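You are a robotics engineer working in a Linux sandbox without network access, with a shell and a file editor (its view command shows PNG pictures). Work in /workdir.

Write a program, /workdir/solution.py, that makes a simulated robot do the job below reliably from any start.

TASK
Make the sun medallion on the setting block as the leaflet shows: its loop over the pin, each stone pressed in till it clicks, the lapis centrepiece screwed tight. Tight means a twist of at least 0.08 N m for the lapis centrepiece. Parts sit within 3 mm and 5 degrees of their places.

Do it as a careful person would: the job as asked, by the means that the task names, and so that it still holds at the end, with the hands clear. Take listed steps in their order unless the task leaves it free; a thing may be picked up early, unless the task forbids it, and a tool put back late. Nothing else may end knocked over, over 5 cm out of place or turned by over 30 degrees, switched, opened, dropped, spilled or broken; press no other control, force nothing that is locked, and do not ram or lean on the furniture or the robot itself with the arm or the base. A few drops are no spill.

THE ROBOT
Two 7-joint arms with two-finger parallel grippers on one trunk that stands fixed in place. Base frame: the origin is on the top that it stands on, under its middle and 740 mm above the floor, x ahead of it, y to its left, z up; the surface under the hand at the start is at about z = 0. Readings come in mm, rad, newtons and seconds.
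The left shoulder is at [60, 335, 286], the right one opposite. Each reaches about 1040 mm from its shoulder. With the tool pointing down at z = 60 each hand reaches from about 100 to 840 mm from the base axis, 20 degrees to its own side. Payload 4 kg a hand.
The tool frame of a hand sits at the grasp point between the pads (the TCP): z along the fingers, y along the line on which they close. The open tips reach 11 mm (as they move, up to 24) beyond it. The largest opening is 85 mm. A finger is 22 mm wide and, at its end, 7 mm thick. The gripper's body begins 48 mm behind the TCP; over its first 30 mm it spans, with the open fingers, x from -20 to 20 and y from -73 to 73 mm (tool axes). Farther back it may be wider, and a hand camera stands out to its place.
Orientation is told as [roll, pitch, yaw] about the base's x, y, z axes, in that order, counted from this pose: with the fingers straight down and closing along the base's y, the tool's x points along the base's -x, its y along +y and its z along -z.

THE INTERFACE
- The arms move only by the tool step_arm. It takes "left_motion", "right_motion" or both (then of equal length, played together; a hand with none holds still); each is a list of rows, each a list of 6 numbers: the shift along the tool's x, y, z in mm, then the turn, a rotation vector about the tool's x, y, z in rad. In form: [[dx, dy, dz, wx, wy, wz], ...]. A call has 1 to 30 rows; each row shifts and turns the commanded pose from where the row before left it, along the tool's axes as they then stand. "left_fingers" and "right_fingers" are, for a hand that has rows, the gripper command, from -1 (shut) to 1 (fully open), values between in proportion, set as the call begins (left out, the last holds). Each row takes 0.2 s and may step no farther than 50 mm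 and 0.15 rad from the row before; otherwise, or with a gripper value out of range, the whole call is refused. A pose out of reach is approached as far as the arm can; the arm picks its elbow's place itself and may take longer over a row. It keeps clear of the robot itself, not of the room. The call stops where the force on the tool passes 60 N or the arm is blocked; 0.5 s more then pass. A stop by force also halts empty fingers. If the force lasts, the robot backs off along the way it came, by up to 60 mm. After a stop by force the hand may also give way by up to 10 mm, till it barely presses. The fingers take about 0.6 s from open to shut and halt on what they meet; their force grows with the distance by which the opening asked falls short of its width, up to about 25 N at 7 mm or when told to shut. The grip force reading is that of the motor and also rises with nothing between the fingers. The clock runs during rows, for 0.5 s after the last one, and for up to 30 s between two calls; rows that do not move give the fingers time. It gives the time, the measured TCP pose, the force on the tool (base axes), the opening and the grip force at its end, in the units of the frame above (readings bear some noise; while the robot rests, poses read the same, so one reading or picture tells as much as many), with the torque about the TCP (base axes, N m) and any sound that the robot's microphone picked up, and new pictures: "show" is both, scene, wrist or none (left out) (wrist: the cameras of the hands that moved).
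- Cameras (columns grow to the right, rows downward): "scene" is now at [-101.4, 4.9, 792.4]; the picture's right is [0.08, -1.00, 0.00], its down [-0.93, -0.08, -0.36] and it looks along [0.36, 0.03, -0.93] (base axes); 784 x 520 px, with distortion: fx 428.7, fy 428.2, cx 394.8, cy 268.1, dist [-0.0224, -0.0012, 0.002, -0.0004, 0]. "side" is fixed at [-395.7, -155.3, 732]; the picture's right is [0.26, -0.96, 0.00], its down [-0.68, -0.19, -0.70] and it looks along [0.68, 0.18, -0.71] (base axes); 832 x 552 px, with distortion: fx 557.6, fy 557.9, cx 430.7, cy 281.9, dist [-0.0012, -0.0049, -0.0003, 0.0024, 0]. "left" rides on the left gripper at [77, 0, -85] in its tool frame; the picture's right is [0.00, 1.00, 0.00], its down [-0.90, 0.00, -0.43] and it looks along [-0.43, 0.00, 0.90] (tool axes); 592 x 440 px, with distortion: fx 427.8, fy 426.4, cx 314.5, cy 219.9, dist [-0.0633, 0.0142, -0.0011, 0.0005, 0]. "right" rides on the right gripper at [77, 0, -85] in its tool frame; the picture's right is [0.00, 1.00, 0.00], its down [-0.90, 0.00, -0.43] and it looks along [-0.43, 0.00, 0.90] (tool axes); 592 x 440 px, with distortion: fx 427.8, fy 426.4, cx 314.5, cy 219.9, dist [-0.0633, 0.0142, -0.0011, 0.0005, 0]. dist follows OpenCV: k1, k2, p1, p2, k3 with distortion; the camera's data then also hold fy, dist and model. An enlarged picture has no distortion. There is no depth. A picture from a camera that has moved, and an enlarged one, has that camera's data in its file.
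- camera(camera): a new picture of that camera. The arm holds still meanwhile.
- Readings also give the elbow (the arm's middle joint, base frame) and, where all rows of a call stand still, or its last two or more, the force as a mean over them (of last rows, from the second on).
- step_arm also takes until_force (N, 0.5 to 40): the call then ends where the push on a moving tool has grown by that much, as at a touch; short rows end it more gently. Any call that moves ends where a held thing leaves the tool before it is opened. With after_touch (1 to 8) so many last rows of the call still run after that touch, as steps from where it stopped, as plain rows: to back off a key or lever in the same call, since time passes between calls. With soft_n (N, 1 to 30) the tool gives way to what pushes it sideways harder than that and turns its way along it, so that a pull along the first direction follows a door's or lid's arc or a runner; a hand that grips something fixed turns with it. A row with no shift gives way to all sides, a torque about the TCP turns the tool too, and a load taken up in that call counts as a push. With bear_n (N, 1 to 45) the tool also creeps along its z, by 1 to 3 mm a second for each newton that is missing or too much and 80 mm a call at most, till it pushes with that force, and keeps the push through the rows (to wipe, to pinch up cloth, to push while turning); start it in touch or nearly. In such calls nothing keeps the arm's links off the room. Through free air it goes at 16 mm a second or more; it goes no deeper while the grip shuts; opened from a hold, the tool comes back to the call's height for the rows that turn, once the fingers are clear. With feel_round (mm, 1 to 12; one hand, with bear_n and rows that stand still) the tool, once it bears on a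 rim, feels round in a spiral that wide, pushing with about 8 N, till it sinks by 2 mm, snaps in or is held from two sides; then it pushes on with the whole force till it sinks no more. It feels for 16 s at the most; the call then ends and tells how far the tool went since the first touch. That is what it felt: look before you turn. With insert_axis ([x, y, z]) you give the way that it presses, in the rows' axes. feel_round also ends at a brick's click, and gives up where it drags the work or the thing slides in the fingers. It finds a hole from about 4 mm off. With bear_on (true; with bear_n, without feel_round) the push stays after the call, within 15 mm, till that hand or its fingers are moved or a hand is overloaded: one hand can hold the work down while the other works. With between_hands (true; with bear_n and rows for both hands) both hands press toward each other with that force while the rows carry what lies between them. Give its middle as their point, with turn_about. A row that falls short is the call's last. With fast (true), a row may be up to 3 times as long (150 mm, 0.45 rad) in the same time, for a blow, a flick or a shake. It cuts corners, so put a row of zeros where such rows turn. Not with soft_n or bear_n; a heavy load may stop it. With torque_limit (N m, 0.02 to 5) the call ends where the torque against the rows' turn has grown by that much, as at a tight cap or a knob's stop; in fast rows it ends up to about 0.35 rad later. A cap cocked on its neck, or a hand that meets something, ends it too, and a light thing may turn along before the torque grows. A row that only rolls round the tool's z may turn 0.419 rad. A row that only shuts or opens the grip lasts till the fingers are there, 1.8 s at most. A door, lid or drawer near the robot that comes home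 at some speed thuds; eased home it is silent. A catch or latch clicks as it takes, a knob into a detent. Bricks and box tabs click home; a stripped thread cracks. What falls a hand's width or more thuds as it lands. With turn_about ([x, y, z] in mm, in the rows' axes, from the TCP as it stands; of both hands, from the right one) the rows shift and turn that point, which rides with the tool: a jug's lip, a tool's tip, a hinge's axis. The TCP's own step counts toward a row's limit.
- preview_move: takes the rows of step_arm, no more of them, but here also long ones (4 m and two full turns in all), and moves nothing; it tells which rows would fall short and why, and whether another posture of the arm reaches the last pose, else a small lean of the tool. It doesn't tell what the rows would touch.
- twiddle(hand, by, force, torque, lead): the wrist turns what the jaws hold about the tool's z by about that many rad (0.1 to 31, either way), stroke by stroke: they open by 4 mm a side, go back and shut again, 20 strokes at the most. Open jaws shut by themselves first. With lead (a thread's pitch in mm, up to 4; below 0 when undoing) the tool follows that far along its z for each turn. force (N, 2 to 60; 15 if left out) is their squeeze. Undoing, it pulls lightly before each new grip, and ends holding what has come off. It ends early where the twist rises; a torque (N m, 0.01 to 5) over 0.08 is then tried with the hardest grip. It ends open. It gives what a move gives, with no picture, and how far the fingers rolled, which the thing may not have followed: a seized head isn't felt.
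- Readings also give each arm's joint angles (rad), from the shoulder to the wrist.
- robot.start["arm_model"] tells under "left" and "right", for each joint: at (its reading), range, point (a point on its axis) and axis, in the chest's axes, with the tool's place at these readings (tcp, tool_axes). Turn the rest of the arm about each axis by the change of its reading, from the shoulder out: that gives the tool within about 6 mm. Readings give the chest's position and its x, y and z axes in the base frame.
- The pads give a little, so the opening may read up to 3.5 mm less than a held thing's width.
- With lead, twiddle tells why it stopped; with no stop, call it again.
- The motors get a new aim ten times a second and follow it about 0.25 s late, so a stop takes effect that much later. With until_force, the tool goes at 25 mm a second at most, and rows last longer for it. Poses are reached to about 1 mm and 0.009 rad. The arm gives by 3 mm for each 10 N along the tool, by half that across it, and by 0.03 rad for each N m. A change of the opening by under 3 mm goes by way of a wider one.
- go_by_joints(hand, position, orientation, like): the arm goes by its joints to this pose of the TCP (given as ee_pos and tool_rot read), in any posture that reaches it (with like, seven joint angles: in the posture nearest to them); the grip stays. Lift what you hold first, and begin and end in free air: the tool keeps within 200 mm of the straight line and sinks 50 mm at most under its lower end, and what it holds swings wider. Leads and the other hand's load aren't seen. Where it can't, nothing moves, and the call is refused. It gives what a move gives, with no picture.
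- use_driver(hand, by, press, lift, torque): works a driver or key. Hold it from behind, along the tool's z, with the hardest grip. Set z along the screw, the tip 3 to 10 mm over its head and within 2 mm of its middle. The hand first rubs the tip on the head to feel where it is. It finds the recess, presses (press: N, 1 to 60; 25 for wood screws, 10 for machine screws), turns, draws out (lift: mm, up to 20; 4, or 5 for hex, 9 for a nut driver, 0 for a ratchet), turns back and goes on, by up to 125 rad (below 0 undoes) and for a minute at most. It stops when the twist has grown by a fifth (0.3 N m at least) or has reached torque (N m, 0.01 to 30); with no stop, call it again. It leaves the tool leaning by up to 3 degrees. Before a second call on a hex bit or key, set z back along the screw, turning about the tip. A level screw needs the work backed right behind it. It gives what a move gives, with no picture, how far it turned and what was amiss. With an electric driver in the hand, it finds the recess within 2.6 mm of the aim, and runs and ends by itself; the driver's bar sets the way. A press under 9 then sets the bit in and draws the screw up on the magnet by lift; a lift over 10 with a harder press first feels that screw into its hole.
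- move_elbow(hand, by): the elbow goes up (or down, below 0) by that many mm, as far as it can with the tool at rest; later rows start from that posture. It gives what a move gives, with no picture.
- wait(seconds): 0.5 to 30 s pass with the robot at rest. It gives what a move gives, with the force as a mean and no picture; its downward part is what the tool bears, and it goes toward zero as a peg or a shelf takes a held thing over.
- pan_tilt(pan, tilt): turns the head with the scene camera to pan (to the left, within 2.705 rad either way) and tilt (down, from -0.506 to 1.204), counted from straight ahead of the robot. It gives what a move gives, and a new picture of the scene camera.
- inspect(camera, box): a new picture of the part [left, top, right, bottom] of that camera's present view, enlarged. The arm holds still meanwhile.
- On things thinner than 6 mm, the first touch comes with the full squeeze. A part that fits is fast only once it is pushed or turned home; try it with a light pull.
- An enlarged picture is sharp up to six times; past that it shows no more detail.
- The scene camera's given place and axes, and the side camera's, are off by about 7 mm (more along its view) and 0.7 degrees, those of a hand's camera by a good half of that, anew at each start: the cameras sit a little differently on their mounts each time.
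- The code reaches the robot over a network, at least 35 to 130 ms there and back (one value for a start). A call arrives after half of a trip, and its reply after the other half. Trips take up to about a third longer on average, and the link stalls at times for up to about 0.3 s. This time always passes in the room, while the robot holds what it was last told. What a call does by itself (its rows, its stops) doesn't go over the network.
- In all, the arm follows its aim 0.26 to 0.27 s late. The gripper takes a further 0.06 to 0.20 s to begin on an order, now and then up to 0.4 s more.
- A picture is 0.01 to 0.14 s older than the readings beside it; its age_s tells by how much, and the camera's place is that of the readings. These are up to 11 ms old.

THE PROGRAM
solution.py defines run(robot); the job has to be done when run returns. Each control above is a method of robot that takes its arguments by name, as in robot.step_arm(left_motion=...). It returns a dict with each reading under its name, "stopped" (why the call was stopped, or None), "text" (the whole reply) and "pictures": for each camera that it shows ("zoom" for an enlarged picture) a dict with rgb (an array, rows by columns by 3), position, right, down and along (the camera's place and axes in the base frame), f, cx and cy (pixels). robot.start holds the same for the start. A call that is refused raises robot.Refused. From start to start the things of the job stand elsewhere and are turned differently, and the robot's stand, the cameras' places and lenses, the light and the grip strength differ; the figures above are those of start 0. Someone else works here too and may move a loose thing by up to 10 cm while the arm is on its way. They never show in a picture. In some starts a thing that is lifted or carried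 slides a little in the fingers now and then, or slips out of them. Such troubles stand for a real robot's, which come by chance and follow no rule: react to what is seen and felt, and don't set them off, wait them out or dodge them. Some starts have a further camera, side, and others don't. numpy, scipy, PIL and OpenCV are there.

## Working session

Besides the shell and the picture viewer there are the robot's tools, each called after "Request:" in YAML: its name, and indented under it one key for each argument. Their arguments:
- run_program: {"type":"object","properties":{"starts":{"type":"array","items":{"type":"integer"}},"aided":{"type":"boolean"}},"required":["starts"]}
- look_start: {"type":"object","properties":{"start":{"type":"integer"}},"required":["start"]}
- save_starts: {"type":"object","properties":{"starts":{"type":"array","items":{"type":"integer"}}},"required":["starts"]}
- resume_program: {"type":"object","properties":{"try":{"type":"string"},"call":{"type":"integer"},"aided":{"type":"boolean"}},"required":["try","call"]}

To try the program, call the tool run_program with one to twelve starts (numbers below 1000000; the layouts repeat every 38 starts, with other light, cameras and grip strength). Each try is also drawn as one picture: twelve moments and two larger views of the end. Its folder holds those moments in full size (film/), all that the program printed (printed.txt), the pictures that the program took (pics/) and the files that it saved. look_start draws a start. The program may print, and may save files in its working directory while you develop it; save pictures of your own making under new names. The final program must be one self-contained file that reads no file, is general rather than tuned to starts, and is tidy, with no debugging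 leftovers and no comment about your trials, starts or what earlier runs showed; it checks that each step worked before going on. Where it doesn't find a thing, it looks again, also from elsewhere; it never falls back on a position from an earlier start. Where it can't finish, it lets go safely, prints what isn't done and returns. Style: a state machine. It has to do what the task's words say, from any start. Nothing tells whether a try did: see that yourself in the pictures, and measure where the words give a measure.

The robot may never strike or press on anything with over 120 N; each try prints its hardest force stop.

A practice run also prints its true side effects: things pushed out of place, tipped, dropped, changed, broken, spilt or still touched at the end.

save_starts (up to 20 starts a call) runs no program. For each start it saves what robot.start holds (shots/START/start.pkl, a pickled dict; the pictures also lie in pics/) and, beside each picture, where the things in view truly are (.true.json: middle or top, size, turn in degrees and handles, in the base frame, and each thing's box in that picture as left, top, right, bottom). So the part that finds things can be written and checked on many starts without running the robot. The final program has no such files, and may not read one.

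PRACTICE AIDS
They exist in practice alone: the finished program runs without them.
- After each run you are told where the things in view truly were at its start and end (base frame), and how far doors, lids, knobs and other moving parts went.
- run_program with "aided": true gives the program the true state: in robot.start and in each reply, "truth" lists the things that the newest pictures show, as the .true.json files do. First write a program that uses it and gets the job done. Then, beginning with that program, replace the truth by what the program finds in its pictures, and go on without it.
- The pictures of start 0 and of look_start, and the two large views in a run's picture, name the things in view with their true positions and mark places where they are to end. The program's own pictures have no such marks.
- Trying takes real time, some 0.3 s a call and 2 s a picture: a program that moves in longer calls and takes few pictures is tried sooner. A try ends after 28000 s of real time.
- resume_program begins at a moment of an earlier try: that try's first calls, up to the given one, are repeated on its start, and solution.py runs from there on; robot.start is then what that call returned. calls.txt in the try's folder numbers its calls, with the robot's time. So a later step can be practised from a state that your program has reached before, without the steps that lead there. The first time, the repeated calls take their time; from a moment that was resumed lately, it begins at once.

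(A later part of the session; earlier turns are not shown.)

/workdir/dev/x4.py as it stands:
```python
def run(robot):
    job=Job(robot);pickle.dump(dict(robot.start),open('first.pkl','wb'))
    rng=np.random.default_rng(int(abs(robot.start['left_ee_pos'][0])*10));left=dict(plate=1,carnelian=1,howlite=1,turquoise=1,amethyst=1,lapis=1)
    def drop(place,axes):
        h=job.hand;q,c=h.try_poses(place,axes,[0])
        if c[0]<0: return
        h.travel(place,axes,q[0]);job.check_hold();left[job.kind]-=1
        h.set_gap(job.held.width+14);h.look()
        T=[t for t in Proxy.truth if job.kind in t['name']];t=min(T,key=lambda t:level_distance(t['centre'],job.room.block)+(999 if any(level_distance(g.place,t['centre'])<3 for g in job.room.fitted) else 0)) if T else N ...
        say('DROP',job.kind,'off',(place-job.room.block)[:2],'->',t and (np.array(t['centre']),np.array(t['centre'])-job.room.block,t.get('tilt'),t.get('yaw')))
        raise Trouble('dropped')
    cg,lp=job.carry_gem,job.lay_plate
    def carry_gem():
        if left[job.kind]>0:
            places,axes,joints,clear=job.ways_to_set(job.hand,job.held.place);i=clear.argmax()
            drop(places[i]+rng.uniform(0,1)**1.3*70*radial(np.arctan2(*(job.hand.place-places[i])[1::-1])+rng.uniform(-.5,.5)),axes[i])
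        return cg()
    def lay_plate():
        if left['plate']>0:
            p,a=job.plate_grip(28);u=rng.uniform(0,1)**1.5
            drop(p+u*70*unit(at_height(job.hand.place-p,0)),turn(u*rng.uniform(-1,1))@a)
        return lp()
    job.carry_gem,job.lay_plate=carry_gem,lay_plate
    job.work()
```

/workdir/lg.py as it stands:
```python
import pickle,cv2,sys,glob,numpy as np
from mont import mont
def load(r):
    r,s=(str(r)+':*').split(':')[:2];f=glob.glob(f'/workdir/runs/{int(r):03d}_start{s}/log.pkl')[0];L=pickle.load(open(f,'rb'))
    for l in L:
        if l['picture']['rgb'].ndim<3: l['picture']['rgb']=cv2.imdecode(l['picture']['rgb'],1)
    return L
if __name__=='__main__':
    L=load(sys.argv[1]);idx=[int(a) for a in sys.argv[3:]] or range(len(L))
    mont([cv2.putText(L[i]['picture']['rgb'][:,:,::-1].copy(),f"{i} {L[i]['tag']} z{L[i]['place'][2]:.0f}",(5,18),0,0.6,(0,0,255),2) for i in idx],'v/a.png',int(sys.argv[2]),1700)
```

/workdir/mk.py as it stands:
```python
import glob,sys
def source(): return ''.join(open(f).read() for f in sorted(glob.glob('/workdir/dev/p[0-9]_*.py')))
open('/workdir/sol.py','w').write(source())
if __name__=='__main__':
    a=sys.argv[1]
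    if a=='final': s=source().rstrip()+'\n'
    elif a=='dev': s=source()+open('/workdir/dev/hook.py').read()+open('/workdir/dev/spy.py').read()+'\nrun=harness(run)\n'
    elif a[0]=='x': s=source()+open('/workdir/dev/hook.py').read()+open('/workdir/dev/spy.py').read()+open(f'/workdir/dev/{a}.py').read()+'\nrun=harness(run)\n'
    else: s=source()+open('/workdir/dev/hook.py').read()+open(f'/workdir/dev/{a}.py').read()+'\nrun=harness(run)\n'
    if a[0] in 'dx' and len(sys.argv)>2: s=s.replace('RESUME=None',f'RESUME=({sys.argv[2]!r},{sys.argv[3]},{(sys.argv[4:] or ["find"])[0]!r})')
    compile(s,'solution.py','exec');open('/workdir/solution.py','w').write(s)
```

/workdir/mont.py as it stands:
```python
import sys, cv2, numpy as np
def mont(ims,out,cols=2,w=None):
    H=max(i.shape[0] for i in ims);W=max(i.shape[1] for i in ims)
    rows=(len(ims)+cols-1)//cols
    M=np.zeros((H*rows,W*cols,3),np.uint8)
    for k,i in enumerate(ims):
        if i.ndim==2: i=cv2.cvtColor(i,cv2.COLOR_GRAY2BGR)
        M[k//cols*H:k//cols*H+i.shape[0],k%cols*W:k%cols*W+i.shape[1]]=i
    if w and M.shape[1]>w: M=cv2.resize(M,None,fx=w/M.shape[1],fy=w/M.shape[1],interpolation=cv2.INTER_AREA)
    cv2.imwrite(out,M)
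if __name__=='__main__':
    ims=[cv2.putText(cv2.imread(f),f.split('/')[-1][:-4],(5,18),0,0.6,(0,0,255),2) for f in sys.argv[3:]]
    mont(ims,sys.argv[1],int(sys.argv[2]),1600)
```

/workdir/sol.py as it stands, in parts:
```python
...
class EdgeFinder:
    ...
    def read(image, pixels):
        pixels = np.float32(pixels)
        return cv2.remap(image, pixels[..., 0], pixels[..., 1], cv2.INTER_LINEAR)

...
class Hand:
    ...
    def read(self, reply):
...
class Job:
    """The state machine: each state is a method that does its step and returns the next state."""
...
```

Request:
run_program:
  starts: [31,30,33,36,37,1,2,3]
  aided: true

```text
start 31: the program ran to its end; ended at 72 s after 31 calls; force stops 0; side effects: none; picture: runs/026_start31/film.png
truly, at the start (base frame, mm): brass sun plate middle [417.0, 207.0, 10.0], turned 75.0 degrees; carnelian stone middle [253.0, 214.0, 7.0], turned -175.0 degrees; carnelian stone middle [455.0, -80.0, 7.0], turned -124.0 degrees; howlite stone middle [343.0, 69.0, 7.0], turned -161.0 degrees; howlite stone middle [222.0, 55.0, 7.0], turned 112.0 degrees; turquoise stone middle [261.0, 102.0, 7.0], turned -150.0 degrees; turquoise stone middle [184.0, 51.0, 7.0], turned 25.0 degrees; amethyst stone middle [342.0, -117.0, 7.0], turned 7.0 degrees; amethyst stone middle [199.0, -207.0, 7.0], turned -28.0 degrees; lapis centrepiece middle [443.0, -22.0, 10.0], turned 134.0 degrees; leaflet middle [638.0, 77.0, 133.0], turned -91.0 degrees
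truly, at the end (base frame, mm): brass sun plate middle [417.0, 207.0, 10.0], turned 75.0 degrees; carnelian stone middle [253.0, 214.0, 7.0], turned -175.0 degrees; carnelian stone middle [455.0, -80.0, 7.0], turned -124.0 degrees; howlite stone middle [343.0, 69.0, 7.0], turned -161.0 degrees; howlite stone middle [222.0, 55.0, 7.0], turned 112.0 degrees; turquoise stone middle [261.0, 102.0, 7.0], turned -150.0 degrees; turquoise stone middle [184.0, 51.0, 7.0], turned 25.0 degrees; amethyst stone middle [342.0, -117.0, 7.0], turned 7.0 degrees; amethyst stone middle [199.0, -207.0, 7.0], turned -28.0 degrees; lapis centrepiece middle [443.0, -22.0, 10.0], turned 134.0 degrees; leaflet middle [638.0, 77.0, 133.0], turned -91.0 degrees
Traceback (most recent call last):
  File "solution.py", line 2220, in run
    try: f(p)
         ~^^^
  File "solution.py", line 2327, in run
    job.work()
    ~~~~~~~~^^
  File "solution.py", line 1356, in work
    state = state()
  File "solution.py", line 2239, in g
    if name in('find','inspect') and CALLS[0] not in SNAPS: snap(self);SNAPS.add(CALLS[0])
                                                            ~~~~^^^^^^
  File "solution.py", line 2246, in snap
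    b=io.BytesIO();P(b).dump(_plain(job,{}));open(f'job{CALLS[0]}.pkl','wb').write(b.getvalue())
                   ~~~~~~~~~^^^^^^^^^^^^^^^^
AttributeError: Can't get local object 'run.<locals>.carry_gem'
[31] calls 31 pics 10 sim 71.7 real 46 cpu 6

start 30: the program ran to its end; ended at 76 s after 32 calls; force stops 0; side effects: none; picture: runs/026_start30/film.png
truly, at the start (base frame, mm): brass sun plate middle [267.0, 257.0, 10.0], turned -42.0 degrees; carnelian stone middle [377.0, -63.0, 7.0], turned -169.0 degrees; carnelian stone middle [215.0, -75.0, 7.0], turned -86.0 degrees; howlite stone middle [433.0, 149.0, 7.0], turned -37.0 degrees; howlite stone middle [339.0, -238.0, 7.0], turned -34.0 degrees; turquoise stone middle [474.0, -210.0, 7.0], turned -70.0 degrees; turquoise stone middle [473.0, -56.0, 7.0], turned 84.0 degrees; amethyst stone middle [496.0, -171.0, 7.0], turned 71.0 degrees; amethyst stone middle [451.0, -128.0, 7.0], turned 116.0 degrees; lapis centrepiece middle [343.0, 118.0, 10.0], turned -146.0 degrees; leaflet middle [620.0, 45.0, 133.0], turned -90.0 degrees
truly, at the end (base frame, mm): brass sun plate middle [267.0, 257.0, 10.0], turned -42.0 degrees; carnelian stone middle [377.0, -63.0, 7.0], turned -169.0 degrees; carnelian stone middle [215.0, -75.0, 7.0], turned -86.0 degrees; howlite stone middle [433.0, 149.0, 7.0], turned -37.0 degrees; howlite stone middle [339.0, -238.0, 7.0], turned -34.0 degrees; turquoise stone middle [474.0, -210.0, 7.0], turned -70.0 degrees; turquoise stone middle [473.0, -56.0, 7.0], turned 84.0 degrees; amethyst stone middle [496.0, -171.0, 7.0], turned 71.0 degrees; amethyst stone middle [451.0, -128.0, 7.0], turned 116.0 degrees; lapis centrepiece middle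 [343.0, 118.0, 10.0], turned -146.0 degrees; leaflet middle [620.0, 45.0, 133.0], turned -90.0 degrees
Traceback (most recent call last):
  File "solution.py", line 2220, in run
    try: f(p)
         ~^^^
  File "solution.py", line 2327, in run
    job.work()
    ~~~~~~~~^^
  File "solution.py", line 1356, in work
    state = state()
  File "solution.py", line 2239, in g
    if name in('find','inspect') and CALLS[0] not in SNAPS: snap(self);SNAPS.add(CALLS[0])
                                                            ~~~~^^^^^^
  File "solution.py", line 2246, in snap
    b=io.BytesIO();P(b).dump(_plain(job,{}));open(f'job{CALLS[0]}.pkl','wb').write(b.getvalue())
                   ~~~~~~~~~^^^^^^^^^^^^^^^^
AttributeError: Can't get local object 'run.<locals>.carry_gem'
[32] calls 32 pics 10 sim 76.2 real 48 cpu 6

start 33: the program ran to its end; ended at 79 s after 32 calls; force stops 0; side effects: none; picture: runs/026_start33/film.png
truly, at the start (base frame, mm): brass sun plate middle [378.0, 164.0, 10.0], turned -176.0 degrees; carnelian stone middle [389.0, -277.0, 7.0], turned 5.0 degrees; carnelian stone middle [420.0, -153.0, 7.0], turned -113.0 degrees; howlite stone middle [372.0, -129.0, 7.0], turned 64.0 degrees; howlite stone middle [371.0, -173.0, 7.0], turned -47.0 degrees; turquoise stone middle [355.0, -213.0, 7.0], turned -39.0 degrees; turquoise stone middle [258.0, 80.0, 7.0], turned 22.0 degrees; amethyst stone middle [481.0, -306.0, 7.0], turned -16.0 degrees; amethyst stone middle [310.0, -42.0, 7.0], turned -10.0 degrees; lapis centrepiece middle [204.0, 131.0, 10.0], turned -71.0 degrees; leaflet middle [635.0, -64.0, 133.0], turned -91.0 degrees
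truly, at the end (base frame, mm): brass sun plate middle [378.0, 164.0, 10.0], turned -176.0 degrees; carnelian stone middle [389.0, -277.0, 7.0], turned 5.0 degrees; carnelian stone middle [420.0, -153.0, 7.0], turned -113.0 degrees; howlite stone middle [372.0, -129.0, 7.0], turned 64.0 degrees; howlite stone middle [371.0, -173.0, 7.0], turned -47.0 degrees; turquoise stone middle [355.0, -213.0, 7.0], turned -39.0 degrees; turquoise stone middle [258.0, 80.0, 7.0], turned 22.0 degrees; amethyst stone middle [481.0, -306.0, 7.0], turned -16.0 degrees; amethyst stone middle [310.0, -42.0, 7.0], turned -10.0 degrees; lapis centrepiece middle [204.0, 131.0, 10.0], turned -71.0 degrees; leaflet middle [635.0, -64.0, 133.0], turned -91.0 degrees
Traceback (most recent call last):
  File "solution.py", line 2220, in run
    try: f(p)
         ~^^^
  File "solution.py", line 2327, in run
    job.work()
    ~~~~~~~~^^
  File "solution.py", line 1356, in work
    state = state()
  File "solution.py", line 2239, in g
    if name in('find','inspect') and CALLS[0] not in SNAPS: snap(self);SNAPS.add(CALLS[0])
                                                            ~~~~^^^^^^
  File "solution.py", line 2246, in snap
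    b=io.BytesIO();P(b).dump(_plain(job,{}));open(f'job{CALLS[0]}.pkl','wb').write(b.getvalue())
                   ~~~~~~~~~^^^^^^^^^^^^^^^^
AttributeError: Can't get local object 'run.<locals>.carry_gem'
[32] calls 32 pics 10 sim 78.6 real 47 cpu 6

start 36: the program ran to its end; ended at 72 s after 31 calls; force stops 0; side effects: none; picture: runs/026_start36/film.png
truly, at the start (base frame, mm): brass sun plate middle [421.0, 252.0, 10.0], turned 79.0 degrees; carnelian stone middle [435.0, -142.0, 7.0], turned -2.0 degrees; carnelian stone middle [198.0, -230.0, 7.0], turned 16.0 degrees; howlite stone middle [284.0, -80.0, 7.0], turned 4.0 degrees; howlite stone middle [303.0, -337.0, 7.0], turned 109.0 degrees; turquoise stone middle [386.0, -352.0, 7.0], turned -49.0 degrees; turquoise stone middle [484.0, -300.0, 7.0], turned 63.0 degrees; amethyst stone middle [467.0, -186.0, 7.0], turned 70.0 degrees; amethyst stone middle [325.0, -124.0, 7.0], turned 0.0 degrees; lapis centrepiece middle [393.0, 77.0, 10.0], turned -121.0 degrees; leaflet middle [617.0, -48.0, 133.0], turned -89.0 degrees
truly, at the end (base frame, mm): brass sun plate middle [421.0, 252.0, 10.0], turned 79.0 degrees; carnelian stone middle [435.0, -142.0, 7.0], turned -2.0 degrees; carnelian stone middle [198.0, -230.0, 7.0], turned 16.0 degrees; howlite stone middle [284.0, -80.0, 7.0], turned 4.0 degrees; howlite stone middle [303.0, -337.0, 7.0], turned 109.0 degrees; turquoise stone middle [386.0, -352.0, 7.0], turned -49.0 degrees; turquoise stone middle [484.0, -300.0, 7.0], turned 63.0 degrees; amethyst stone middle [467.0, -186.0, 7.0], turned 70.0 degrees; amethyst stone middle [325.0, -124.0, 7.0], turned 0.0 degrees; lapis centrepiece middle [393.0, 77.0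, 10.0], turned -121.0 degrees; leaflet middle [617.0, -48.0, 133.0], turned -89.0 degrees
Traceback (most recent call last):
  File "solution.py", line 2220, in run
    try: f(p)
         ~^^^
  File "solution.py", line 2327, in run
    job.work()
    ~~~~~~~~^^
  File "solution.py", line 1356, in work
    state = state()
  File "solution.py", line 2239, in g
    if name in('find','inspect') and CALLS[0] not in SNAPS: snap(self);SNAPS.add(CALLS[0])
                                                            ~~~~^^^^^^
  File "solution.py", line 2246, in snap
    b=io.BytesIO();P(b).dump(_plain(job,{}));open(f'job{CALLS[0]}.pkl','wb').write(b.getvalue())
                   ~~~~~~~~~^^^^^^^^^^^^^^^^
AttributeError: Can't get local object 'run.<locals>.carry_gem'
[31] calls 31 pics 10 sim 71.6 real 45 cpu 6

start 37: the program ran to its end; ended at 73 s after 31 calls; force stops 0; side effects: none; picture: runs/026_start37/film.png
truly, at the start (base frame, mm): brass sun plate middle [345.0, 335.0, 10.0], turned 4.0 degrees; carnelian stone middle [208.0, 147.0, 7.0], turned 99.0 degrees; carnelian stone middle [363.0, -4.0, 7.0], turned 177.0 degrees; howlite stone middle [158.0, -125.0, 7.0], turned 11.0 degrees; howlite stone middle [199.0, -120.0, 7.0], turned -64.0 degrees; turquoise stone middle [428.0, -139.0, 7.0], turned 147.0 degrees; turquoise stone middle [259.0, 214.0, 7.0], turned 95.0 degrees; amethyst stone middle [302.0, -125.0, 7.0], turned 104.0 degrees; amethyst stone middle [312.0, -16.0, 7.0], turned -148.0 degrees; lapis centrepiece middle [223.0, 398.0, 10.0], turned 42.0 degrees; leaflet middle [545.0, 177.0, 133.0], turned -90.0 degrees
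truly, at the end (base frame, mm): brass sun plate middle [345.0, 335.0, 10.0], turned 4.0 degrees; carnelian stone middle [208.0, 147.0, 7.0], turned 99.0 degrees; carnelian stone middle [363.0, -4.0, 7.0], turned 177.0 degrees; howlite stone middle [158.0, -125.0, 7.0], turned 11.0 degrees; howlite stone middle [199.0, -120.0, 7.0], turned -64.0 degrees; turquoise stone middle [428.0, -139.0, 7.0], turned 147.0 degrees; turquoise stone middle [259.0, 214.0, 7.0], turned 95.0 degrees; amethyst stone middle [302.0, -125.0, 7.0], turned 104.0 degrees; amethyst stone middle [312.0, -16.0, 7.0], turned -148.0 degrees; lapis centrepiece middle [223.0, 398.0, 10.0], turned 42.0 degrees; leaflet middle [545.0, 177.0, 133.0], turned -90.0 degrees
Traceback (most recent call last):
  File "solution.py", line 2220, in run
    try: f(p)
         ~^^^
  File "solution.py", line 2327, in run
    job.work()
    ~~~~~~~~^^
  File "solution.py", line 1356, in work
    state = state()
  File "solution.py", line 2239, in g
    if name in('find','inspect') and CALLS[0] not in SNAPS: snap(self);SNAPS.add(CALLS[0])
                                                            ~~~~^^^^^^
  File "solution.py", line 2246, in snap
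    b=io.BytesIO();P(b).dump(_plain(job,{}));open(f'job{CALLS[0]}.pkl','wb').write(b.getvalue())
                   ~~~~~~~~~^^^^^^^^^^^^^^^^
AttributeError: Can't get local object 'run.<locals>.carry_gem'
[31] calls 31 pics 10 sim 73.0 real 46 cpu 6

start 1: the program ran to its end; ended at 74 s after 31 calls; force stops 0; side effects: none; picture: runs/026_start1/film.png
truly, at the start (base frame, mm): brass sun plate middle [328.0, 368.0, 10.0], turned 48.0 degrees; carnelian stone middle [319.0, 9.0, 7.0], turned 148.0 degrees; carnelian stone middle [441.0, 190.0, 7.0], turned 88.0 degrees; howlite stone middle [336.0, -170.0, 7.0], turned -138.0 degrees; howlite stone middle [407.0, -326.0, 7.0], turned 162.0 degrees; turquoise stone middle [445.0, -140.0, 7.0], turned 77.0 degrees; turquoise stone middle [194.0, -76.0, 7.0], turned 116.0 degrees; amethyst stone middle [410.0, -241.0, 7.0], turned -180.0 degrees; amethyst stone middle [243.0, -140.0, 7.0], turned 175.0 degrees; lapis centrepiece middle [168.0, 134.0, 10.0], turned 157.0 degrees; leaflet middle [621.0, -29.0, 133.0], turned -86.0 degrees
truly, at the end (base frame, mm): brass sun plate middle [328.0, 368.0, 10.0], turned 48.0 degrees; carnelian stone middle [319.0, 9.0, 7.0], turned 148.0 degrees; carnelian stone middle [441.0, 190.0, 7.0], turned 88.0 degrees; howlite stone middle [336.0, -170.0, 7.0], turned -138.0 degrees; howlite stone middle [407.0, -326.0, 7.0], turned 162.0 degrees; turquoise stone middle [445.0, -140.0, 7.0], turned 77.0 degrees; turquoise stone middle [194.0, -76.0, 7.0], turned 116.0 degrees; amethyst stone middle [410.0, -241.0, 7.0], turned -180.0 degrees; amethyst stone middle [243.0, -140.0, 7.0], turned 175.0 degrees; lapis centrepiece middle [168.0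, 134.0, 10.0], turned 157.0 degrees; leaflet middle [621.0, -29.0, 133.0], turned -86.0 degrees
Traceback (most recent call last):
  File "solution.py", line 2220, in run
    try: f(p)
         ~^^^
  File "solution.py", line 2327, in run
    job.work()
    ~~~~~~~~^^
  File "solution.py", line 1356, in work
    state = state()
  File "solution.py", line 2239, in g
    if name in('find','inspect') and CALLS[0] not in SNAPS: snap(self);SNAPS.add(CALLS[0])
                                                            ~~~~^^^^^^
  File "solution.py", line 2246, in snap
    b=io.BytesIO();P(b).dump(_plain(job,{}));open(f'job{CALLS[0]}.pkl','wb').write(b.getvalue())
                   ~~~~~~~~~^^^^^^^^^^^^^^^^
AttributeError: Can't get local object 'run.<locals>.carry_gem'
[31] calls 31 pics 10 sim 73.4 real 46 cpu 5

start 2: the program ran to its end; ended at 73 s after 31 calls; force stops 0; side effects: none; picture: runs/026_start2/film.png
truly, at the start (base frame, mm): brass sun plate middle [335.0, 296.0, 10.0], turned 178.0 degrees; carnelian stone middle [270.0, 40.0, 7.0], turned 77.0 degrees; carnelian stone middle [354.0, -94.0, 7.0], turned 12.0 degrees; howlite stone middle [276.0, -235.0, 7.0], turned -28.0 degrees; howlite stone middle [354.0, 4.0, 7.0], turned 103.0 degrees; turquoise stone middle [463.0, -273.0, 7.0], turned 99.0 degrees; turquoise stone middle [428.0, -211.0, 7.0], turned 142.0 degrees; amethyst stone middle [284.0, -156.0, 7.0], turned 72.0 degrees; amethyst stone middle [201.0, 171.0, 7.0], turned -178.0 degrees; lapis centrepiece middle [397.0, -97.0, 10.0], turned 112.0 degrees; leaflet middle [632.0, 177.0, 133.0], turned -87.0 degrees
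truly, at the end (base frame, mm): brass sun plate middle [335.0, 296.0, 10.0], turned 178.0 degrees; carnelian stone middle [270.0, 40.0, 7.0], turned 77.0 degrees; carnelian stone middle [354.0, -94.0, 7.0], turned 12.0 degrees; howlite stone middle [276.0, -235.0, 7.0], turned -28.0 degrees; howlite stone middle [354.0, 4.0, 7.0], turned 103.0 degrees; turquoise stone middle [463.0, -273.0, 7.0], turned 99.0 degrees; turquoise stone middle [428.0, -211.0, 7.0], turned 142.0 degrees; amethyst stone middle [284.0, -156.0, 7.0], turned 72.0 degrees; amethyst stone middle [201.0, 171.0, 7.0], turned -178.0 degrees; lapis centrepiece middle [397.0, -97.0, 10.0], turned 112.0 degrees; leaflet middle [632.0, 177.0, 133.0], turned -87.0 degrees
Traceback (most recent call last):
  File "solution.py", line 2220, in run
    try: f(p)
         ~^^^
  File "solution.py", line 2327, in run
    job.work()
    ~~~~~~~~^^
  File "solution.py", line 1356, in work
    state = state()
  File "solution.py", line 2239, in g
    if name in('find','inspect') and CALLS[0] not in SNAPS: snap(self);SNAPS.add(CALLS[0])
                                                            ~~~~^^^^^^
  File "solution.py", line 2246, in snap
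    b=io.BytesIO();P(b).dump(_plain(job,{}));open(f'job{CALLS[0]}.pkl','wb').write(b.getvalue())
                   ~~~~~~~~~^^^^^^^^^^^^^^^^
AttributeError: Can't get local object 'run.<locals>.carry_gem'
[31] calls 31 pics 10 sim 73.4 real 46 cpu 5

start 3: the program ran to its end; ended at 71 s after 31 calls; force stops 0; side effects: none; picture: runs/026_start3/film.png
truly, at the start (base frame, mm): brass sun plate middle [447.0, 241.0, 10.0], turned 74.0 degrees; carnelian stone middle [32.0, -86.0, 7.0], turned 139.0 degrees; carnelian stone middle [266.0, -202.0, 7.0], turned -143.0 degrees; howlite stone middle [299.0, -127.0, 7.0], turned -73.0 degrees; howlite stone middle [150.0, -4.0, 7.0], turned -39.0 degrees; turquoise stone middle [173.0, -286.0, 7.0], turned -145.0 degrees; turquoise stone middle [257.0, 147.0, 7.0], turned 112.0 degrees; amethyst stone middle [182.0, -156.0, 7.0], turned 138.0 degrees; amethyst stone middle [46.0, -231.0, 7.0], turned 162.0 degrees; lapis centrepiece middle [385.0, 79.0, 10.0], turned 28.0 degrees; leaflet middle [538.0, -82.0, 133.0], turned -136.0 degrees
truly, at the end (base frame, mm): brass sun plate middle [447.0, 241.0, 10.0], turned 74.0 degrees; carnelian stone middle [32.0, -86.0, 7.0], turned 139.0 degrees; carnelian stone middle [266.0, -202.0, 7.0], turned -143.0 degrees; howlite stone middle [299.0, -127.0, 7.0], turned -73.0 degrees; howlite stone middle [150.0, -4.0, 7.0], turned -39.0 degrees; turquoise stone middle [173.0, -286.0, 7.0], turned -145.0 degrees; turquoise stone middle [257.0, 147.0, 7.0], turned 112.0 degrees; amethyst stone middle [182.0, -156.0, 7.0], turned 138.0 degrees; amethyst stone middle [46.0, -231.0, 7.0], turned 162.0 degrees; lapis centrepiece middle [385.0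, 79.0, 10.0], turned 28.0 degrees; leaflet middle [538.0, -82.0, 133.0], turned -136.0 degrees
Traceback (most recent call last):
  File "solution.py", line 2220, in run
    try: f(p)
         ~^^^
  File "solution.py", line 2327, in run
    job.work()
    ~~~~~~~~^^
  File "solution.py", line 1356, in work
    state = state()
  File "solution.py", line 2239, in g
    if name in('find','inspect') and CALLS[0] not in SNAPS: snap(self);SNAPS.add(CALLS[0])
                                                            ~~~~^^^^^^
  File "solution.py", line 2246, in snap
    b=io.BytesIO();P(b).dump(_plain(job,{}));open(f'job{CALLS[0]}.pkl','wb').write(b.getvalue())
                   ~~~~~~~~~^^^^^^^^^^^^^^^^
AttributeError: Can't get local object 'run.<locals>.carry_gem'
[31] calls 31 pics 10 sim 71.2 real 46 cpu 5
```

```bash
cd /workdir && python3 - <<'E'
s=open('dev/x4.py').read()
s=s.replace("job.carry_gem,job.lay_plate=carry_gem,lay_plate","Job.carry_gem,Job.lay_plate=(lambda s:carry_gem()),(lambda s:lay_plate())")
open('dev/x4.py','w').write(s)
E
python3 mk.py x4
```

```text
(no output)
```

Request:
run_program:
  starts: [31,30,33,36,37,1,2,3]
  aided: true

```text
start 31: the program ran to its end; ended at 128 s after 59 calls; force stops 0; side effects: none; picture: runs/027_start31/film.png
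truly, at the start (base frame, mm): brass sun plate middle [417.0, 207.0, 10.0], turned 75.0 degrees; carnelian stone middle [253.0, 214.0, 7.0], turned -175.0 degrees; carnelian stone middle [455.0, -80.0, 7.0], turned -124.0 degrees; howlite stone middle [343.0, 69.0, 7.0], turned -161.0 degrees; howlite stone middle [222.0, 55.0, 7.0], turned 112.0 degrees; turquoise stone middle [261.0, 102.0, 7.0], turned -150.0 degrees; turquoise stone middle [184.0, 51.0, 7.0], turned 25.0 degrees; amethyst stone middle [342.0, -117.0, 7.0], turned 7.0 degrees; amethyst stone middle [199.0, -207.0, 7.0], turned -28.0 degrees; lapis centrepiece middle [443.0, -22.0, 10.0], turned 134.0 degrees; leaflet middle [638.0, 77.0, 133.0], turned -91.0 degrees
truly, at the end (base frame, mm): brass sun plate middle [435.0, 69.0, 62.0], turned -87.0 degrees; carnelian stone middle [253.0, 214.0, 7.0], turned -175.0 degrees; carnelian stone middle [455.0, -80.0, 7.0], turned -124.0 degrees; howlite stone middle [343.0, 69.0, 7.0], turned -161.0 degrees; howlite stone middle [222.0, 55.0, 7.0], turned 112.0 degrees; turquoise stone middle [261.0, 102.0, 7.0], turned -150.0 degrees; turquoise stone middle [184.0, 51.0, 7.0], turned 25.0 degrees; amethyst stone middle [342.0, -117.0, 7.0], turned 7.0 degrees; amethyst stone middle [199.0, -207.0, 7.0], turned -28.0 degrees; lapis centrepiece middle [443.0, -22.0, 10.0], turned 134.0 degrees; leaflet middle [638.0, 77.0, 133.0], turned -91.0 degrees
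[43] DROP plate off [-0.83  5.15] -> (array([435.,  69.,  62.]), array([-0.3 ,  4.09, 16.  ]), 5, -87.0)
[43] Setback: dropped
Traceback (most recent call last):
  File "solution.py", line 2220, in run
    try: f(p)
         ~^^^
  File "solution.py", line 2327, in run
    job.work()
    ~~~~~~~~^^
  File "solution.py", line 1356, in work
    state = state()
  File "solution.py", line 2240, in g
    return f(self,*a,**k)
  File "solution.py", line 1593, in search_block
    pose = pose_plate(views, room.block)
  File "solution.py", line 2273, in g
    r=f(*a,**k);note('     >',name,_f(r));return r
  File "solution.py", line 527, in pose_plate
    poses += [(fit, place, axes)] * (fit > 0.45 and clearness > 0.2)
             ~~~~~~~~~~~~~~~~~~~~~^~~~~~~~~~~~~~~~~~~~~~~~~~~~~~~~~~
TypeError: can't multiply sequence by non-int of type 'numpy.bool'
[59] calls 59 pics 17 sim 127.6 real 86 cpu 6

start 30: the program ran to its end; ended at 139 s after 62 calls; force stops 0; side effects: none; picture: runs/027_start30/film.png
truly, at the start (base frame, mm): brass sun plate middle [267.0, 257.0, 10.0], turned -42.0 degrees; carnelian stone middle [377.0, -63.0, 7.0], turned -169.0 degrees; carnelian stone middle [215.0, -75.0, 7.0], turned -86.0 degrees; howlite stone middle [433.0, 149.0, 7.0], turned -37.0 degrees; howlite stone middle [339.0, -238.0, 7.0], turned -34.0 degrees; turquoise stone middle [474.0, -210.0, 7.0], turned -70.0 degrees; turquoise stone middle [473.0, -56.0, 7.0], turned 84.0 degrees; amethyst stone middle [496.0, -171.0, 7.0], turned 71.0 degrees; amethyst stone middle [451.0, -128.0, 7.0], turned 116.0 degrees; lapis centrepiece middle [343.0, 118.0, 10.0], turned -146.0 degrees; leaflet middle [620.0, 45.0, 133.0], turned -90.0 degrees
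truly, at the end (base frame, mm): brass sun plate middle [401.0, 101.0, 62.0], turned -91.0 degrees; carnelian stone middle [377.0, -63.0, 7.0], turned -169.0 degrees; carnelian stone middle [215.0, -75.0, 7.0], turned -86.0 degrees; howlite stone middle [433.0, 149.0, 7.0], turned -37.0 degrees; howlite stone middle [339.0, -238.0, 7.0], turned -34.0 degrees; turquoise stone middle [474.0, -210.0, 7.0], turned -70.0 degrees; turquoise stone middle [473.0, -56.0, 7.0], turned 84.0 degrees; amethyst stone middle [496.0, -171.0, 7.0], turned 71.0 degrees; amethyst stone middle [451.0, -128.0, 7.0], turned 116.0 degrees; lapis centrepiece middle [343.0, 118.0, 10.0], turned -146.0 degrees; leaflet middle [620.0, 45.0, 133.0], turned -90.0 degrees
[46] DROP plate off [-31.77  33.4 ] -> (array([401., 101.,  62.]), array([-34.54,  35.92,  16.  ]), 10, -91.0)
[46] Setback: dropped
Traceback (most recent call last):
  File "solution.py", line 2220, in run
    try: f(p)
         ~^^^
  File "solution.py", line 2327, in run
    job.work()
    ~~~~~~~~^^
  File "solution.py", line 1356, in work
    state = state()
  File "solution.py", line 2240, in g
    return f(self,*a,**k)
  File "solution.py", line 1593, in search_block
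    pose = pose_plate(views, room.block)
  File "solution.py", line 2273, in g
    r=f(*a,**k);note('     >',name,_f(r));return r
  File "solution.py", line 527, in pose_plate
    poses += [(fit, place, axes)] * (fit > 0.45 and clearness > 0.2)
             ~~~~~~~~~~~~~~~~~~~~~^~~~~~~~~~~~~~~~~~~~~~~~~~~~~~~~~~
TypeError: can't multiply sequence by non-int of type 'numpy.bool'
[62] calls 62 pics 17 sim 139.2 real 84 cpu 7

start 33: the program ran to its end; ended at 143 s after 60 calls; force stops 0; side effects: none; picture: runs/027_start33/film.png
truly, at the start (base frame, mm): brass sun plate middle [378.0, 164.0, 10.0], turned -176.0 degrees; carnelian stone middle [389.0, -277.0, 7.0], turned 5.0 degrees; carnelian stone middle [420.0, -153.0, 7.0], turned -113.0 degrees; howlite stone middle [372.0, -129.0, 7.0], turned 64.0 degrees; howlite stone middle [371.0, -173.0, 7.0], turned -47.0 degrees; turquoise stone middle [355.0, -213.0, 7.0], turned -39.0 degrees; turquoise stone middle [258.0, 80.0, 7.0], turned 22.0 degrees; amethyst stone middle [481.0, -306.0, 7.0], turned -16.0 degrees; amethyst stone middle [310.0, -42.0, 7.0], turned -10.0 degrees; lapis centrepiece middle [204.0, 131.0, 10.0], turned -71.0 degrees; leaflet middle [635.0, -64.0, 133.0], turned -91.0 degrees
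truly, at the end (base frame, mm): brass sun plate middle [428.0, -17.0, 62.0], turned -102.0 degrees; carnelian stone middle [389.0, -277.0, 7.0], turned 5.0 degrees; carnelian stone middle [420.0, -153.0, 7.0], turned -113.0 degrees; howlite stone middle [372.0, -129.0, 7.0], turned 64.0 degrees; howlite stone middle [371.0, -173.0, 7.0], turned -47.0 degrees; turquoise stone middle [355.0, -213.0, 7.0], turned -39.0 degrees; turquoise stone middle [258.0, 80.0, 7.0], turned 22.0 degrees; amethyst stone middle [481.0, -306.0, 7.0], turned -16.0 degrees; amethyst stone middle [310.0, -42.0, 7.0], turned -10.0 degrees; lapis centrepiece middle [204.0, 131.0, 10.0], turned -71.0 degrees; leaflet middle [635.0, -64.0, 133.0], turned -91.0 degrees
[44] DROP plate off [-7.6  19.51] -> (array([428., -17.,  62.]), array([-7.04, 18.23, 16.  ]), 5, -102.0)
[44] Setback: dropped
Traceback (most recent call last):
  File "solution.py", line 2220, in run
    try: f(p)
         ~^^^
  File "solution.py", line 2327, in run
    job.work()
    ~~~~~~~~^^
  File "solution.py", line 1356, in work
    state = state()
  File "solution.py", line 2240, in g
    return f(self,*a,**k)
  File "solution.py", line 1593, in search_block
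    pose = pose_plate(views, room.block)
  File "solution.py", line 2273, in g
    r=f(*a,**k);note('     >',name,_f(r));return r
  File "solution.py", line 527, in pose_plate
    poses += [(fit, place, axes)] * (fit > 0.45 and clearness > 0.2)
             ~~~~~~~~~~~~~~~~~~~~~^~~~~~~~~~~~~~~~~~~~~~~~~~~~~~~~~~
TypeError: can't multiply sequence by non-int of type 'numpy.bool'
[60] calls 60 pics 17 sim 142.5 real 83 cpu 7

start 36: the program ran to its end; ended at 129 s after 59 calls; force stops 0; side effects: none; picture: runs/027_start36/film.png
truly, at the start (base frame, mm): brass sun plate middle [421.0, 252.0, 10.0], turned 79.0 degrees; carnelian stone middle [435.0, -142.0, 7.0], turned -2.0 degrees; carnelian stone middle [198.0, -230.0, 7.0], turned 16.0 degrees; howlite stone middle [284.0, -80.0, 7.0], turned 4.0 degrees; howlite stone middle [303.0, -337.0, 7.0], turned 109.0 degrees; turquoise stone middle [386.0, -352.0, 7.0], turned -49.0 degrees; turquoise stone middle [484.0, -300.0, 7.0], turned 63.0 degrees; amethyst stone middle [467.0, -186.0, 7.0], turned 70.0 degrees; amethyst stone middle [325.0, -124.0, 7.0], turned 0.0 degrees; lapis centrepiece middle [393.0, 77.0, 10.0], turned -121.0 degrees; leaflet middle [617.0, -48.0, 133.0], turned -89.0 degrees
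truly, at the end (base frame, mm): brass sun plate middle [436.0, -31.0, 61.0], turned -95.0 degrees; carnelian stone middle [435.0, -142.0, 7.0], turned -2.0 degrees; carnelian stone middle [198.0, -230.0, 7.0], turned 16.0 degrees; howlite stone middle [284.0, -80.0, 7.0], turned 4.0 degrees; howlite stone middle [303.0, -337.0, 7.0], turned 109.0 degrees; turquoise stone middle [386.0, -352.0, 7.0], turned -49.0 degrees; turquoise stone middle [484.0, -300.0, 7.0], turned 63.0 degrees; amethyst stone middle [467.0, -186.0, 7.0], turned 70.0 degrees; amethyst stone middle [325.0, -124.0, 7.0], turned 0.0 degrees; lapis centrepiece middle [393.0, 77.0, 10.0], turned -121.0 degrees; leaflet middle [617.0, -48.0, 133.0], turned -89.0 degrees
[43] DROP plate off [-0.58  7.3 ] -> (array([436., -31.,  61.]), array([ 1.41,  4.13, 15.  ]), 5, -95.0)
[43] Setback: dropped
Traceback (most recent call last):
  File "solution.py", line 2220, in run
    try: f(p)
         ~^^^
  File "solution.py", line 2327, in run
    job.work()
    ~~~~~~~~^^
  File "solution.py", line 1356, in work
    state = state()
  File "solution.py", line 2240, in g
    return f(self,*a,**k)
  File "solution.py", line 1593, in search_block
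    pose = pose_plate(views, room.block)
  File "solution.py", line 2273, in g
    r=f(*a,**k);note('     >',name,_f(r));return r
  File "solution.py", line 527, in pose_plate
    poses += [(fit, place, axes)] * (fit > 0.45 and clearness > 0.2)
             ~~~~~~~~~~~~~~~~~~~~~^~~~~~~~~~~~~~~~~~~~~~~~~~~~~~~~~~
TypeError: can't multiply sequence by non-int of type 'numpy.bool'
[59] calls 59 pics 17 sim 128.8 real 81 cpu 7

start 37: the program ran to its end; ended at 133 s after 59 calls; force stops 0; side effects: none; picture: runs/027_start37/film.png
truly, at the start (base frame, mm): brass sun plate middle [345.0, 335.0, 10.0], turned 4.0 degrees; carnelian stone middle [208.0, 147.0, 7.0], turned 99.0 degrees; carnelian stone middle [363.0, -4.0, 7.0], turned 177.0 degrees; howlite stone middle [158.0, -125.0, 7.0], turned 11.0 degrees; howlite stone middle [199.0, -120.0, 7.0], turned -64.0 degrees; turquoise stone middle [428.0, -139.0, 7.0], turned 147.0 degrees; turquoise stone middle [259.0, 214.0, 7.0], turned 95.0 degrees; amethyst stone middle [302.0, -125.0, 7.0], turned 104.0 degrees; amethyst stone middle [312.0, -16.0, 7.0], turned -148.0 degrees; lapis centrepiece middle [223.0, 398.0, 10.0], turned 42.0 degrees; leaflet middle [545.0, 177.0, 133.0], turned -90.0 degrees
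truly, at the end (base frame, mm): brass sun plate middle [338.0, 212.0, 64.0], turned -106.0 degrees; carnelian stone middle [208.0, 147.0, 7.0], turned 99.0 degrees; carnelian stone middle [363.0, -4.0, 7.0], turned 177.0 degrees; howlite stone middle [158.0, -125.0, 7.0], turned 11.0 degrees; howlite stone middle [199.0, -120.0, 7.0], turned -64.0 degrees; turquoise stone middle [428.0, -139.0, 7.0], turned 147.0 degrees; turquoise stone middle [259.0, 214.0, 7.0], turned 95.0 degrees; amethyst stone middle [302.0, -125.0, 7.0], turned 104.0 degrees; amethyst stone middle [312.0, -16.0, 7.0], turned -148.0 degrees; lapis centrepiece middle [223.0, 398.0, 10.0], turned 42.0 degrees; leaflet middle [545.0, 177.0, 133.0], turned -90.0 degrees
[43] DROP plate off [ 0.35 45.12] -> (array([338., 212.,  64.]), array([ 2.71, 46.75, 18.  ]), 6, -106.0)
[43] Setback: dropped
Traceback (most recent call last):
  File "solution.py", line 2220, in run
    try: f(p)
         ~^^^
  File "solution.py", line 2327, in run
    job.work()
    ~~~~~~~~^^
  File "solution.py", line 1356, in work
    state = state()
  File "solution.py", line 2240, in g
    return f(self,*a,**k)
  File "solution.py", line 1593, in search_block
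    pose = pose_plate(views, room.block)
  File "solution.py", line 2273, in g
    r=f(*a,**k);note('     >',name,_f(r));return r
  File "solution.py", line 527, in pose_plate
    poses += [(fit, place, axes)] * (fit > 0.45 and clearness > 0.2)
             ~~~~~~~~~~~~~~~~~~~~~^~~~~~~~~~~~~~~~~~~~~~~~~~~~~~~~~~
TypeError: can't multiply sequence by non-int of type 'numpy.bool'
[59] calls 59 pics 17 sim 132.7 real 83 cpu 7

start 1: the program ran to its end; ended at 128 s after 59 calls; force stops 0; side effects: none; picture: runs/027_start1/film.png
truly, at the start (base frame, mm): brass sun plate middle [328.0, 368.0, 10.0], turned 48.0 degrees; carnelian stone middle [319.0, 9.0, 7.0], turned 148.0 degrees; carnelian stone middle [441.0, 190.0, 7.0], turned 88.0 degrees; howlite stone middle [336.0, -170.0, 7.0], turned -138.0 degrees; howlite stone middle [407.0, -326.0, 7.0], turned 162.0 degrees; turquoise stone middle [445.0, -140.0, 7.0], turned 77.0 degrees; turquoise stone middle [194.0, -76.0, 7.0], turned 116.0 degrees; amethyst stone middle [410.0, -241.0, 7.0], turned -180.0 degrees; amethyst stone middle [243.0, -140.0, 7.0], turned 175.0 degrees; lapis centrepiece middle [168.0, 134.0, 10.0], turned 157.0 degrees; leaflet middle [621.0, -29.0, 133.0], turned -86.0 degrees
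truly, at the end (base frame, mm): brass sun plate middle [418.0, 109.0, 64.0], turned -78.0 degrees; carnelian stone middle [319.0, 9.0, 7.0], turned 148.0 degrees; carnelian stone middle [441.0, 190.0, 7.0], turned 88.0 degrees; howlite stone middle [336.0, -170.0, 7.0], turned -138.0 degrees; howlite stone middle [407.0, -326.0, 7.0], turned 162.0 degrees; turquoise stone middle [445.0, -140.0, 7.0], turned 77.0 degrees; turquoise stone middle [194.0, -76.0, 7.0], turned 116.0 degrees; amethyst stone middle [410.0, -241.0, 7.0], turned -180.0 degrees; amethyst stone middle [243.0, -140.0, 7.0], turned 175.0 degrees; lapis centrepiece middle [168.0, 134.0, 10.0], turned 157.0 degrees; leaflet middle [621.0, -29.0, 133.0], turned -86.0 degrees
[43] DROP plate off [-17.4   45.74] -> (array([418., 109.,  64.]), array([-17.26,  44.11,  18.  ]), 7, -78.0)
[43] Setback: dropped
Traceback (most recent call last):
  File "solution.py", line 2220, in run
    try: f(p)
         ~^^^
  File "solution.py", line 2327, in run
    job.work()
    ~~~~~~~~^^
  File "solution.py", line 1356, in work
    state = state()
  File "solution.py", line 2240, in g
    return f(self,*a,**k)
  File "solution.py", line 1593, in search_block
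    pose = pose_plate(views, room.block)
  File "solution.py", line 2273, in g
    r=f(*a,**k);note('     >',name,_f(r));return r
  File "solution.py", line 527, in pose_plate
    poses += [(fit, place, axes)] * (fit > 0.45 and clearness > 0.2)
             ~~~~~~~~~~~~~~~~~~~~~^~~~~~~~~~~~~~~~~~~~~~~~~~~~~~~~~~
TypeError: can't multiply sequence by non-int of type 'numpy.bool'
[59] calls 59 pics 17 sim 128.2 real 85 cpu 6

start 2: the program ran to its end; ended at 245 s after 177 calls; force stops 0; side effects: none; picture: runs/027_start2/film.png
truly, at the start (base frame, mm): brass sun plate middle [335.0, 296.0, 10.0], turned 178.0 degrees; carnelian stone middle [270.0, 40.0, 7.0], turned 77.0 degrees; carnelian stone middle [354.0, -94.0, 7.0], turned 12.0 degrees; howlite stone middle [276.0, -235.0, 7.0], turned -28.0 degrees; howlite stone middle [354.0, 4.0, 7.0], turned 103.0 degrees; turquoise stone middle [463.0, -273.0, 7.0], turned 99.0 degrees; turquoise stone middle [428.0, -211.0, 7.0], turned 142.0 degrees; amethyst stone middle [284.0, -156.0, 7.0], turned 72.0 degrees; amethyst stone middle [201.0, 171.0, 7.0], turned -178.0 degrees; lapis centrepiece middle [397.0, -97.0, 10.0], turned 112.0 degrees; leaflet middle [632.0, 177.0, 133.0], turned -87.0 degrees
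truly, at the end (base frame, mm): brass sun plate middle [392.0, 174.0, 36.0], turned -84.0 degrees; carnelian stone middle [270.0, 40.0, 7.0], turned 77.0 degrees; carnelian stone middle [354.0, -94.0, 7.0], turned 12.0 degrees; howlite stone middle [276.0, -235.0, 7.0], turned -28.0 degrees; howlite stone middle [354.0, 4.0, 7.0], turned 103.0 degrees; turquoise stone middle [463.0, -273.0, 7.0], turned 99.0 degrees; turquoise stone middle [428.0, -211.0, 7.0], turned 142.0 degrees; amethyst stone middle [284.0, -156.0, 7.0], turned 72.0 degrees; amethyst stone middle [201.0, 171.0, 7.0], turned -178.0 degrees; lapis centrepiece middle [397.0, -97.0, 10.0], turned 112.0 degrees
[43] DROP plate off [-26.83  56.25] -> (array([392., 174.,  36.]), array([-43.18, 108.98, -10.  ]), 24, -84.0)
[43] Setback: dropped
[176] Stopping: the plate can't be brought to its place
[176] Not done: plate, carnelian, carnelian, howlite, howlite, turquoise, turquoise, amethyst, amethyst, lapis
[177] calls 177 pics 75 sim 244.8 real 200 cpu 35

start 3: the program ran to its end; ended at 127 s after 59 calls; force stops 0; side effects: none; picture: runs/027_start3/film.png
truly, at the start (base frame, mm): brass sun plate middle [447.0, 241.0, 10.0], turned 74.0 degrees; carnelian stone middle [32.0, -86.0, 7.0], turned 139.0 degrees; carnelian stone middle [266.0, -202.0, 7.0], turned -143.0 degrees; howlite stone middle [299.0, -127.0, 7.0], turned -73.0 degrees; howlite stone middle [150.0, -4.0, 7.0], turned -39.0 degrees; turquoise stone middle [173.0, -286.0, 7.0], turned -145.0 degrees; turquoise stone middle [257.0, 147.0, 7.0], turned 112.0 degrees; amethyst stone middle [182.0, -156.0, 7.0], turned 138.0 degrees; amethyst stone middle [46.0, -231.0, 7.0], turned 162.0 degrees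; lapis centrepiece middle [385.0, 79.0, 10.0], turned 28.0 degrees; leaflet middle [538.0, -82.0, 133.0], turned -136.0 degrees
truly, at the end (base frame, mm): brass sun plate middle [323.0, -3.0, 62.0], turned -124.0 degrees; carnelian stone middle [32.0, -86.0, 7.0], turned 139.0 degrees; carnelian stone middle [266.0, -202.0, 7.0], turned -143.0 degrees; howlite stone middle [299.0, -127.0, 7.0], turned -73.0 degrees; howlite stone middle [150.0, -4.0, 7.0], turned -39.0 degrees; turquoise stone middle [173.0, -286.0, 7.0], turned -145.0 degrees; turquoise stone middle [257.0, 147.0, 7.0], turned 112.0 degrees; amethyst stone middle [182.0, -156.0, 7.0], turned 138.0 degrees; amethyst stone middle [46.0, -231.0, 7.0], turned 162.0 degrees; lapis centrepiece middle [385.0, 79.0, 10.0], turned 28.0 degrees; leaflet middle [538.0, -82.0, 133.0], turned -136.0 degrees
[43] DROP plate off [ 6.13 12.75] -> (array([323.,  -3.,  62.]), array([ 4.88, 11.08, 16.  ]), 5, -124.0)
[43] Setback: dropped
Traceback (most recent call last):
  File "solution.py", line 2220, in run
    try: f(p)
         ~^^^
  File "solution.py", line 2327, in run
    job.work()
    ~~~~~~~~^^
  File "solution.py", line 1356, in work
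    state = state()
  File "solution.py", line 2240, in g
    return f(self,*a,**k)
  File "solution.py", line 1593, in search_block
    pose = pose_plate(views, room.block)
  File "solution.py", line 2273, in g
    r=f(*a,**k);note('     >',name,_f(r));return r
  File "solution.py", line 527, in pose_plate
    poses += [(fit, place, axes)] * (fit > 0.45 and clearness > 0.2)
             ~~~~~~~~~~~~~~~~~~~~~^~~~~~~~~~~~~~~~~~~~~~~~~~~~~~~~~~
TypeError: can't multiply sequence by non-int of type 'numpy.bool'
[59] calls 59 pics 17 sim 126.7 real 83 cpu 6
```

```bash
cd /workdir && cat > t41.py <<'E'
import lg,cv2
from mont import mont
ims=[]
for s in (2,30,1):
    L=lg.load(f'27:{s}');ims+=[cv2.resize(l['picture']['rgb'][:,:,::-1],(400,297)) for l in L if l['tag']=='look_at_block'][8:12]
mont(ims,'v/a.png',4,1600)
E
python3 t41.py
```

```text
(no output)
```

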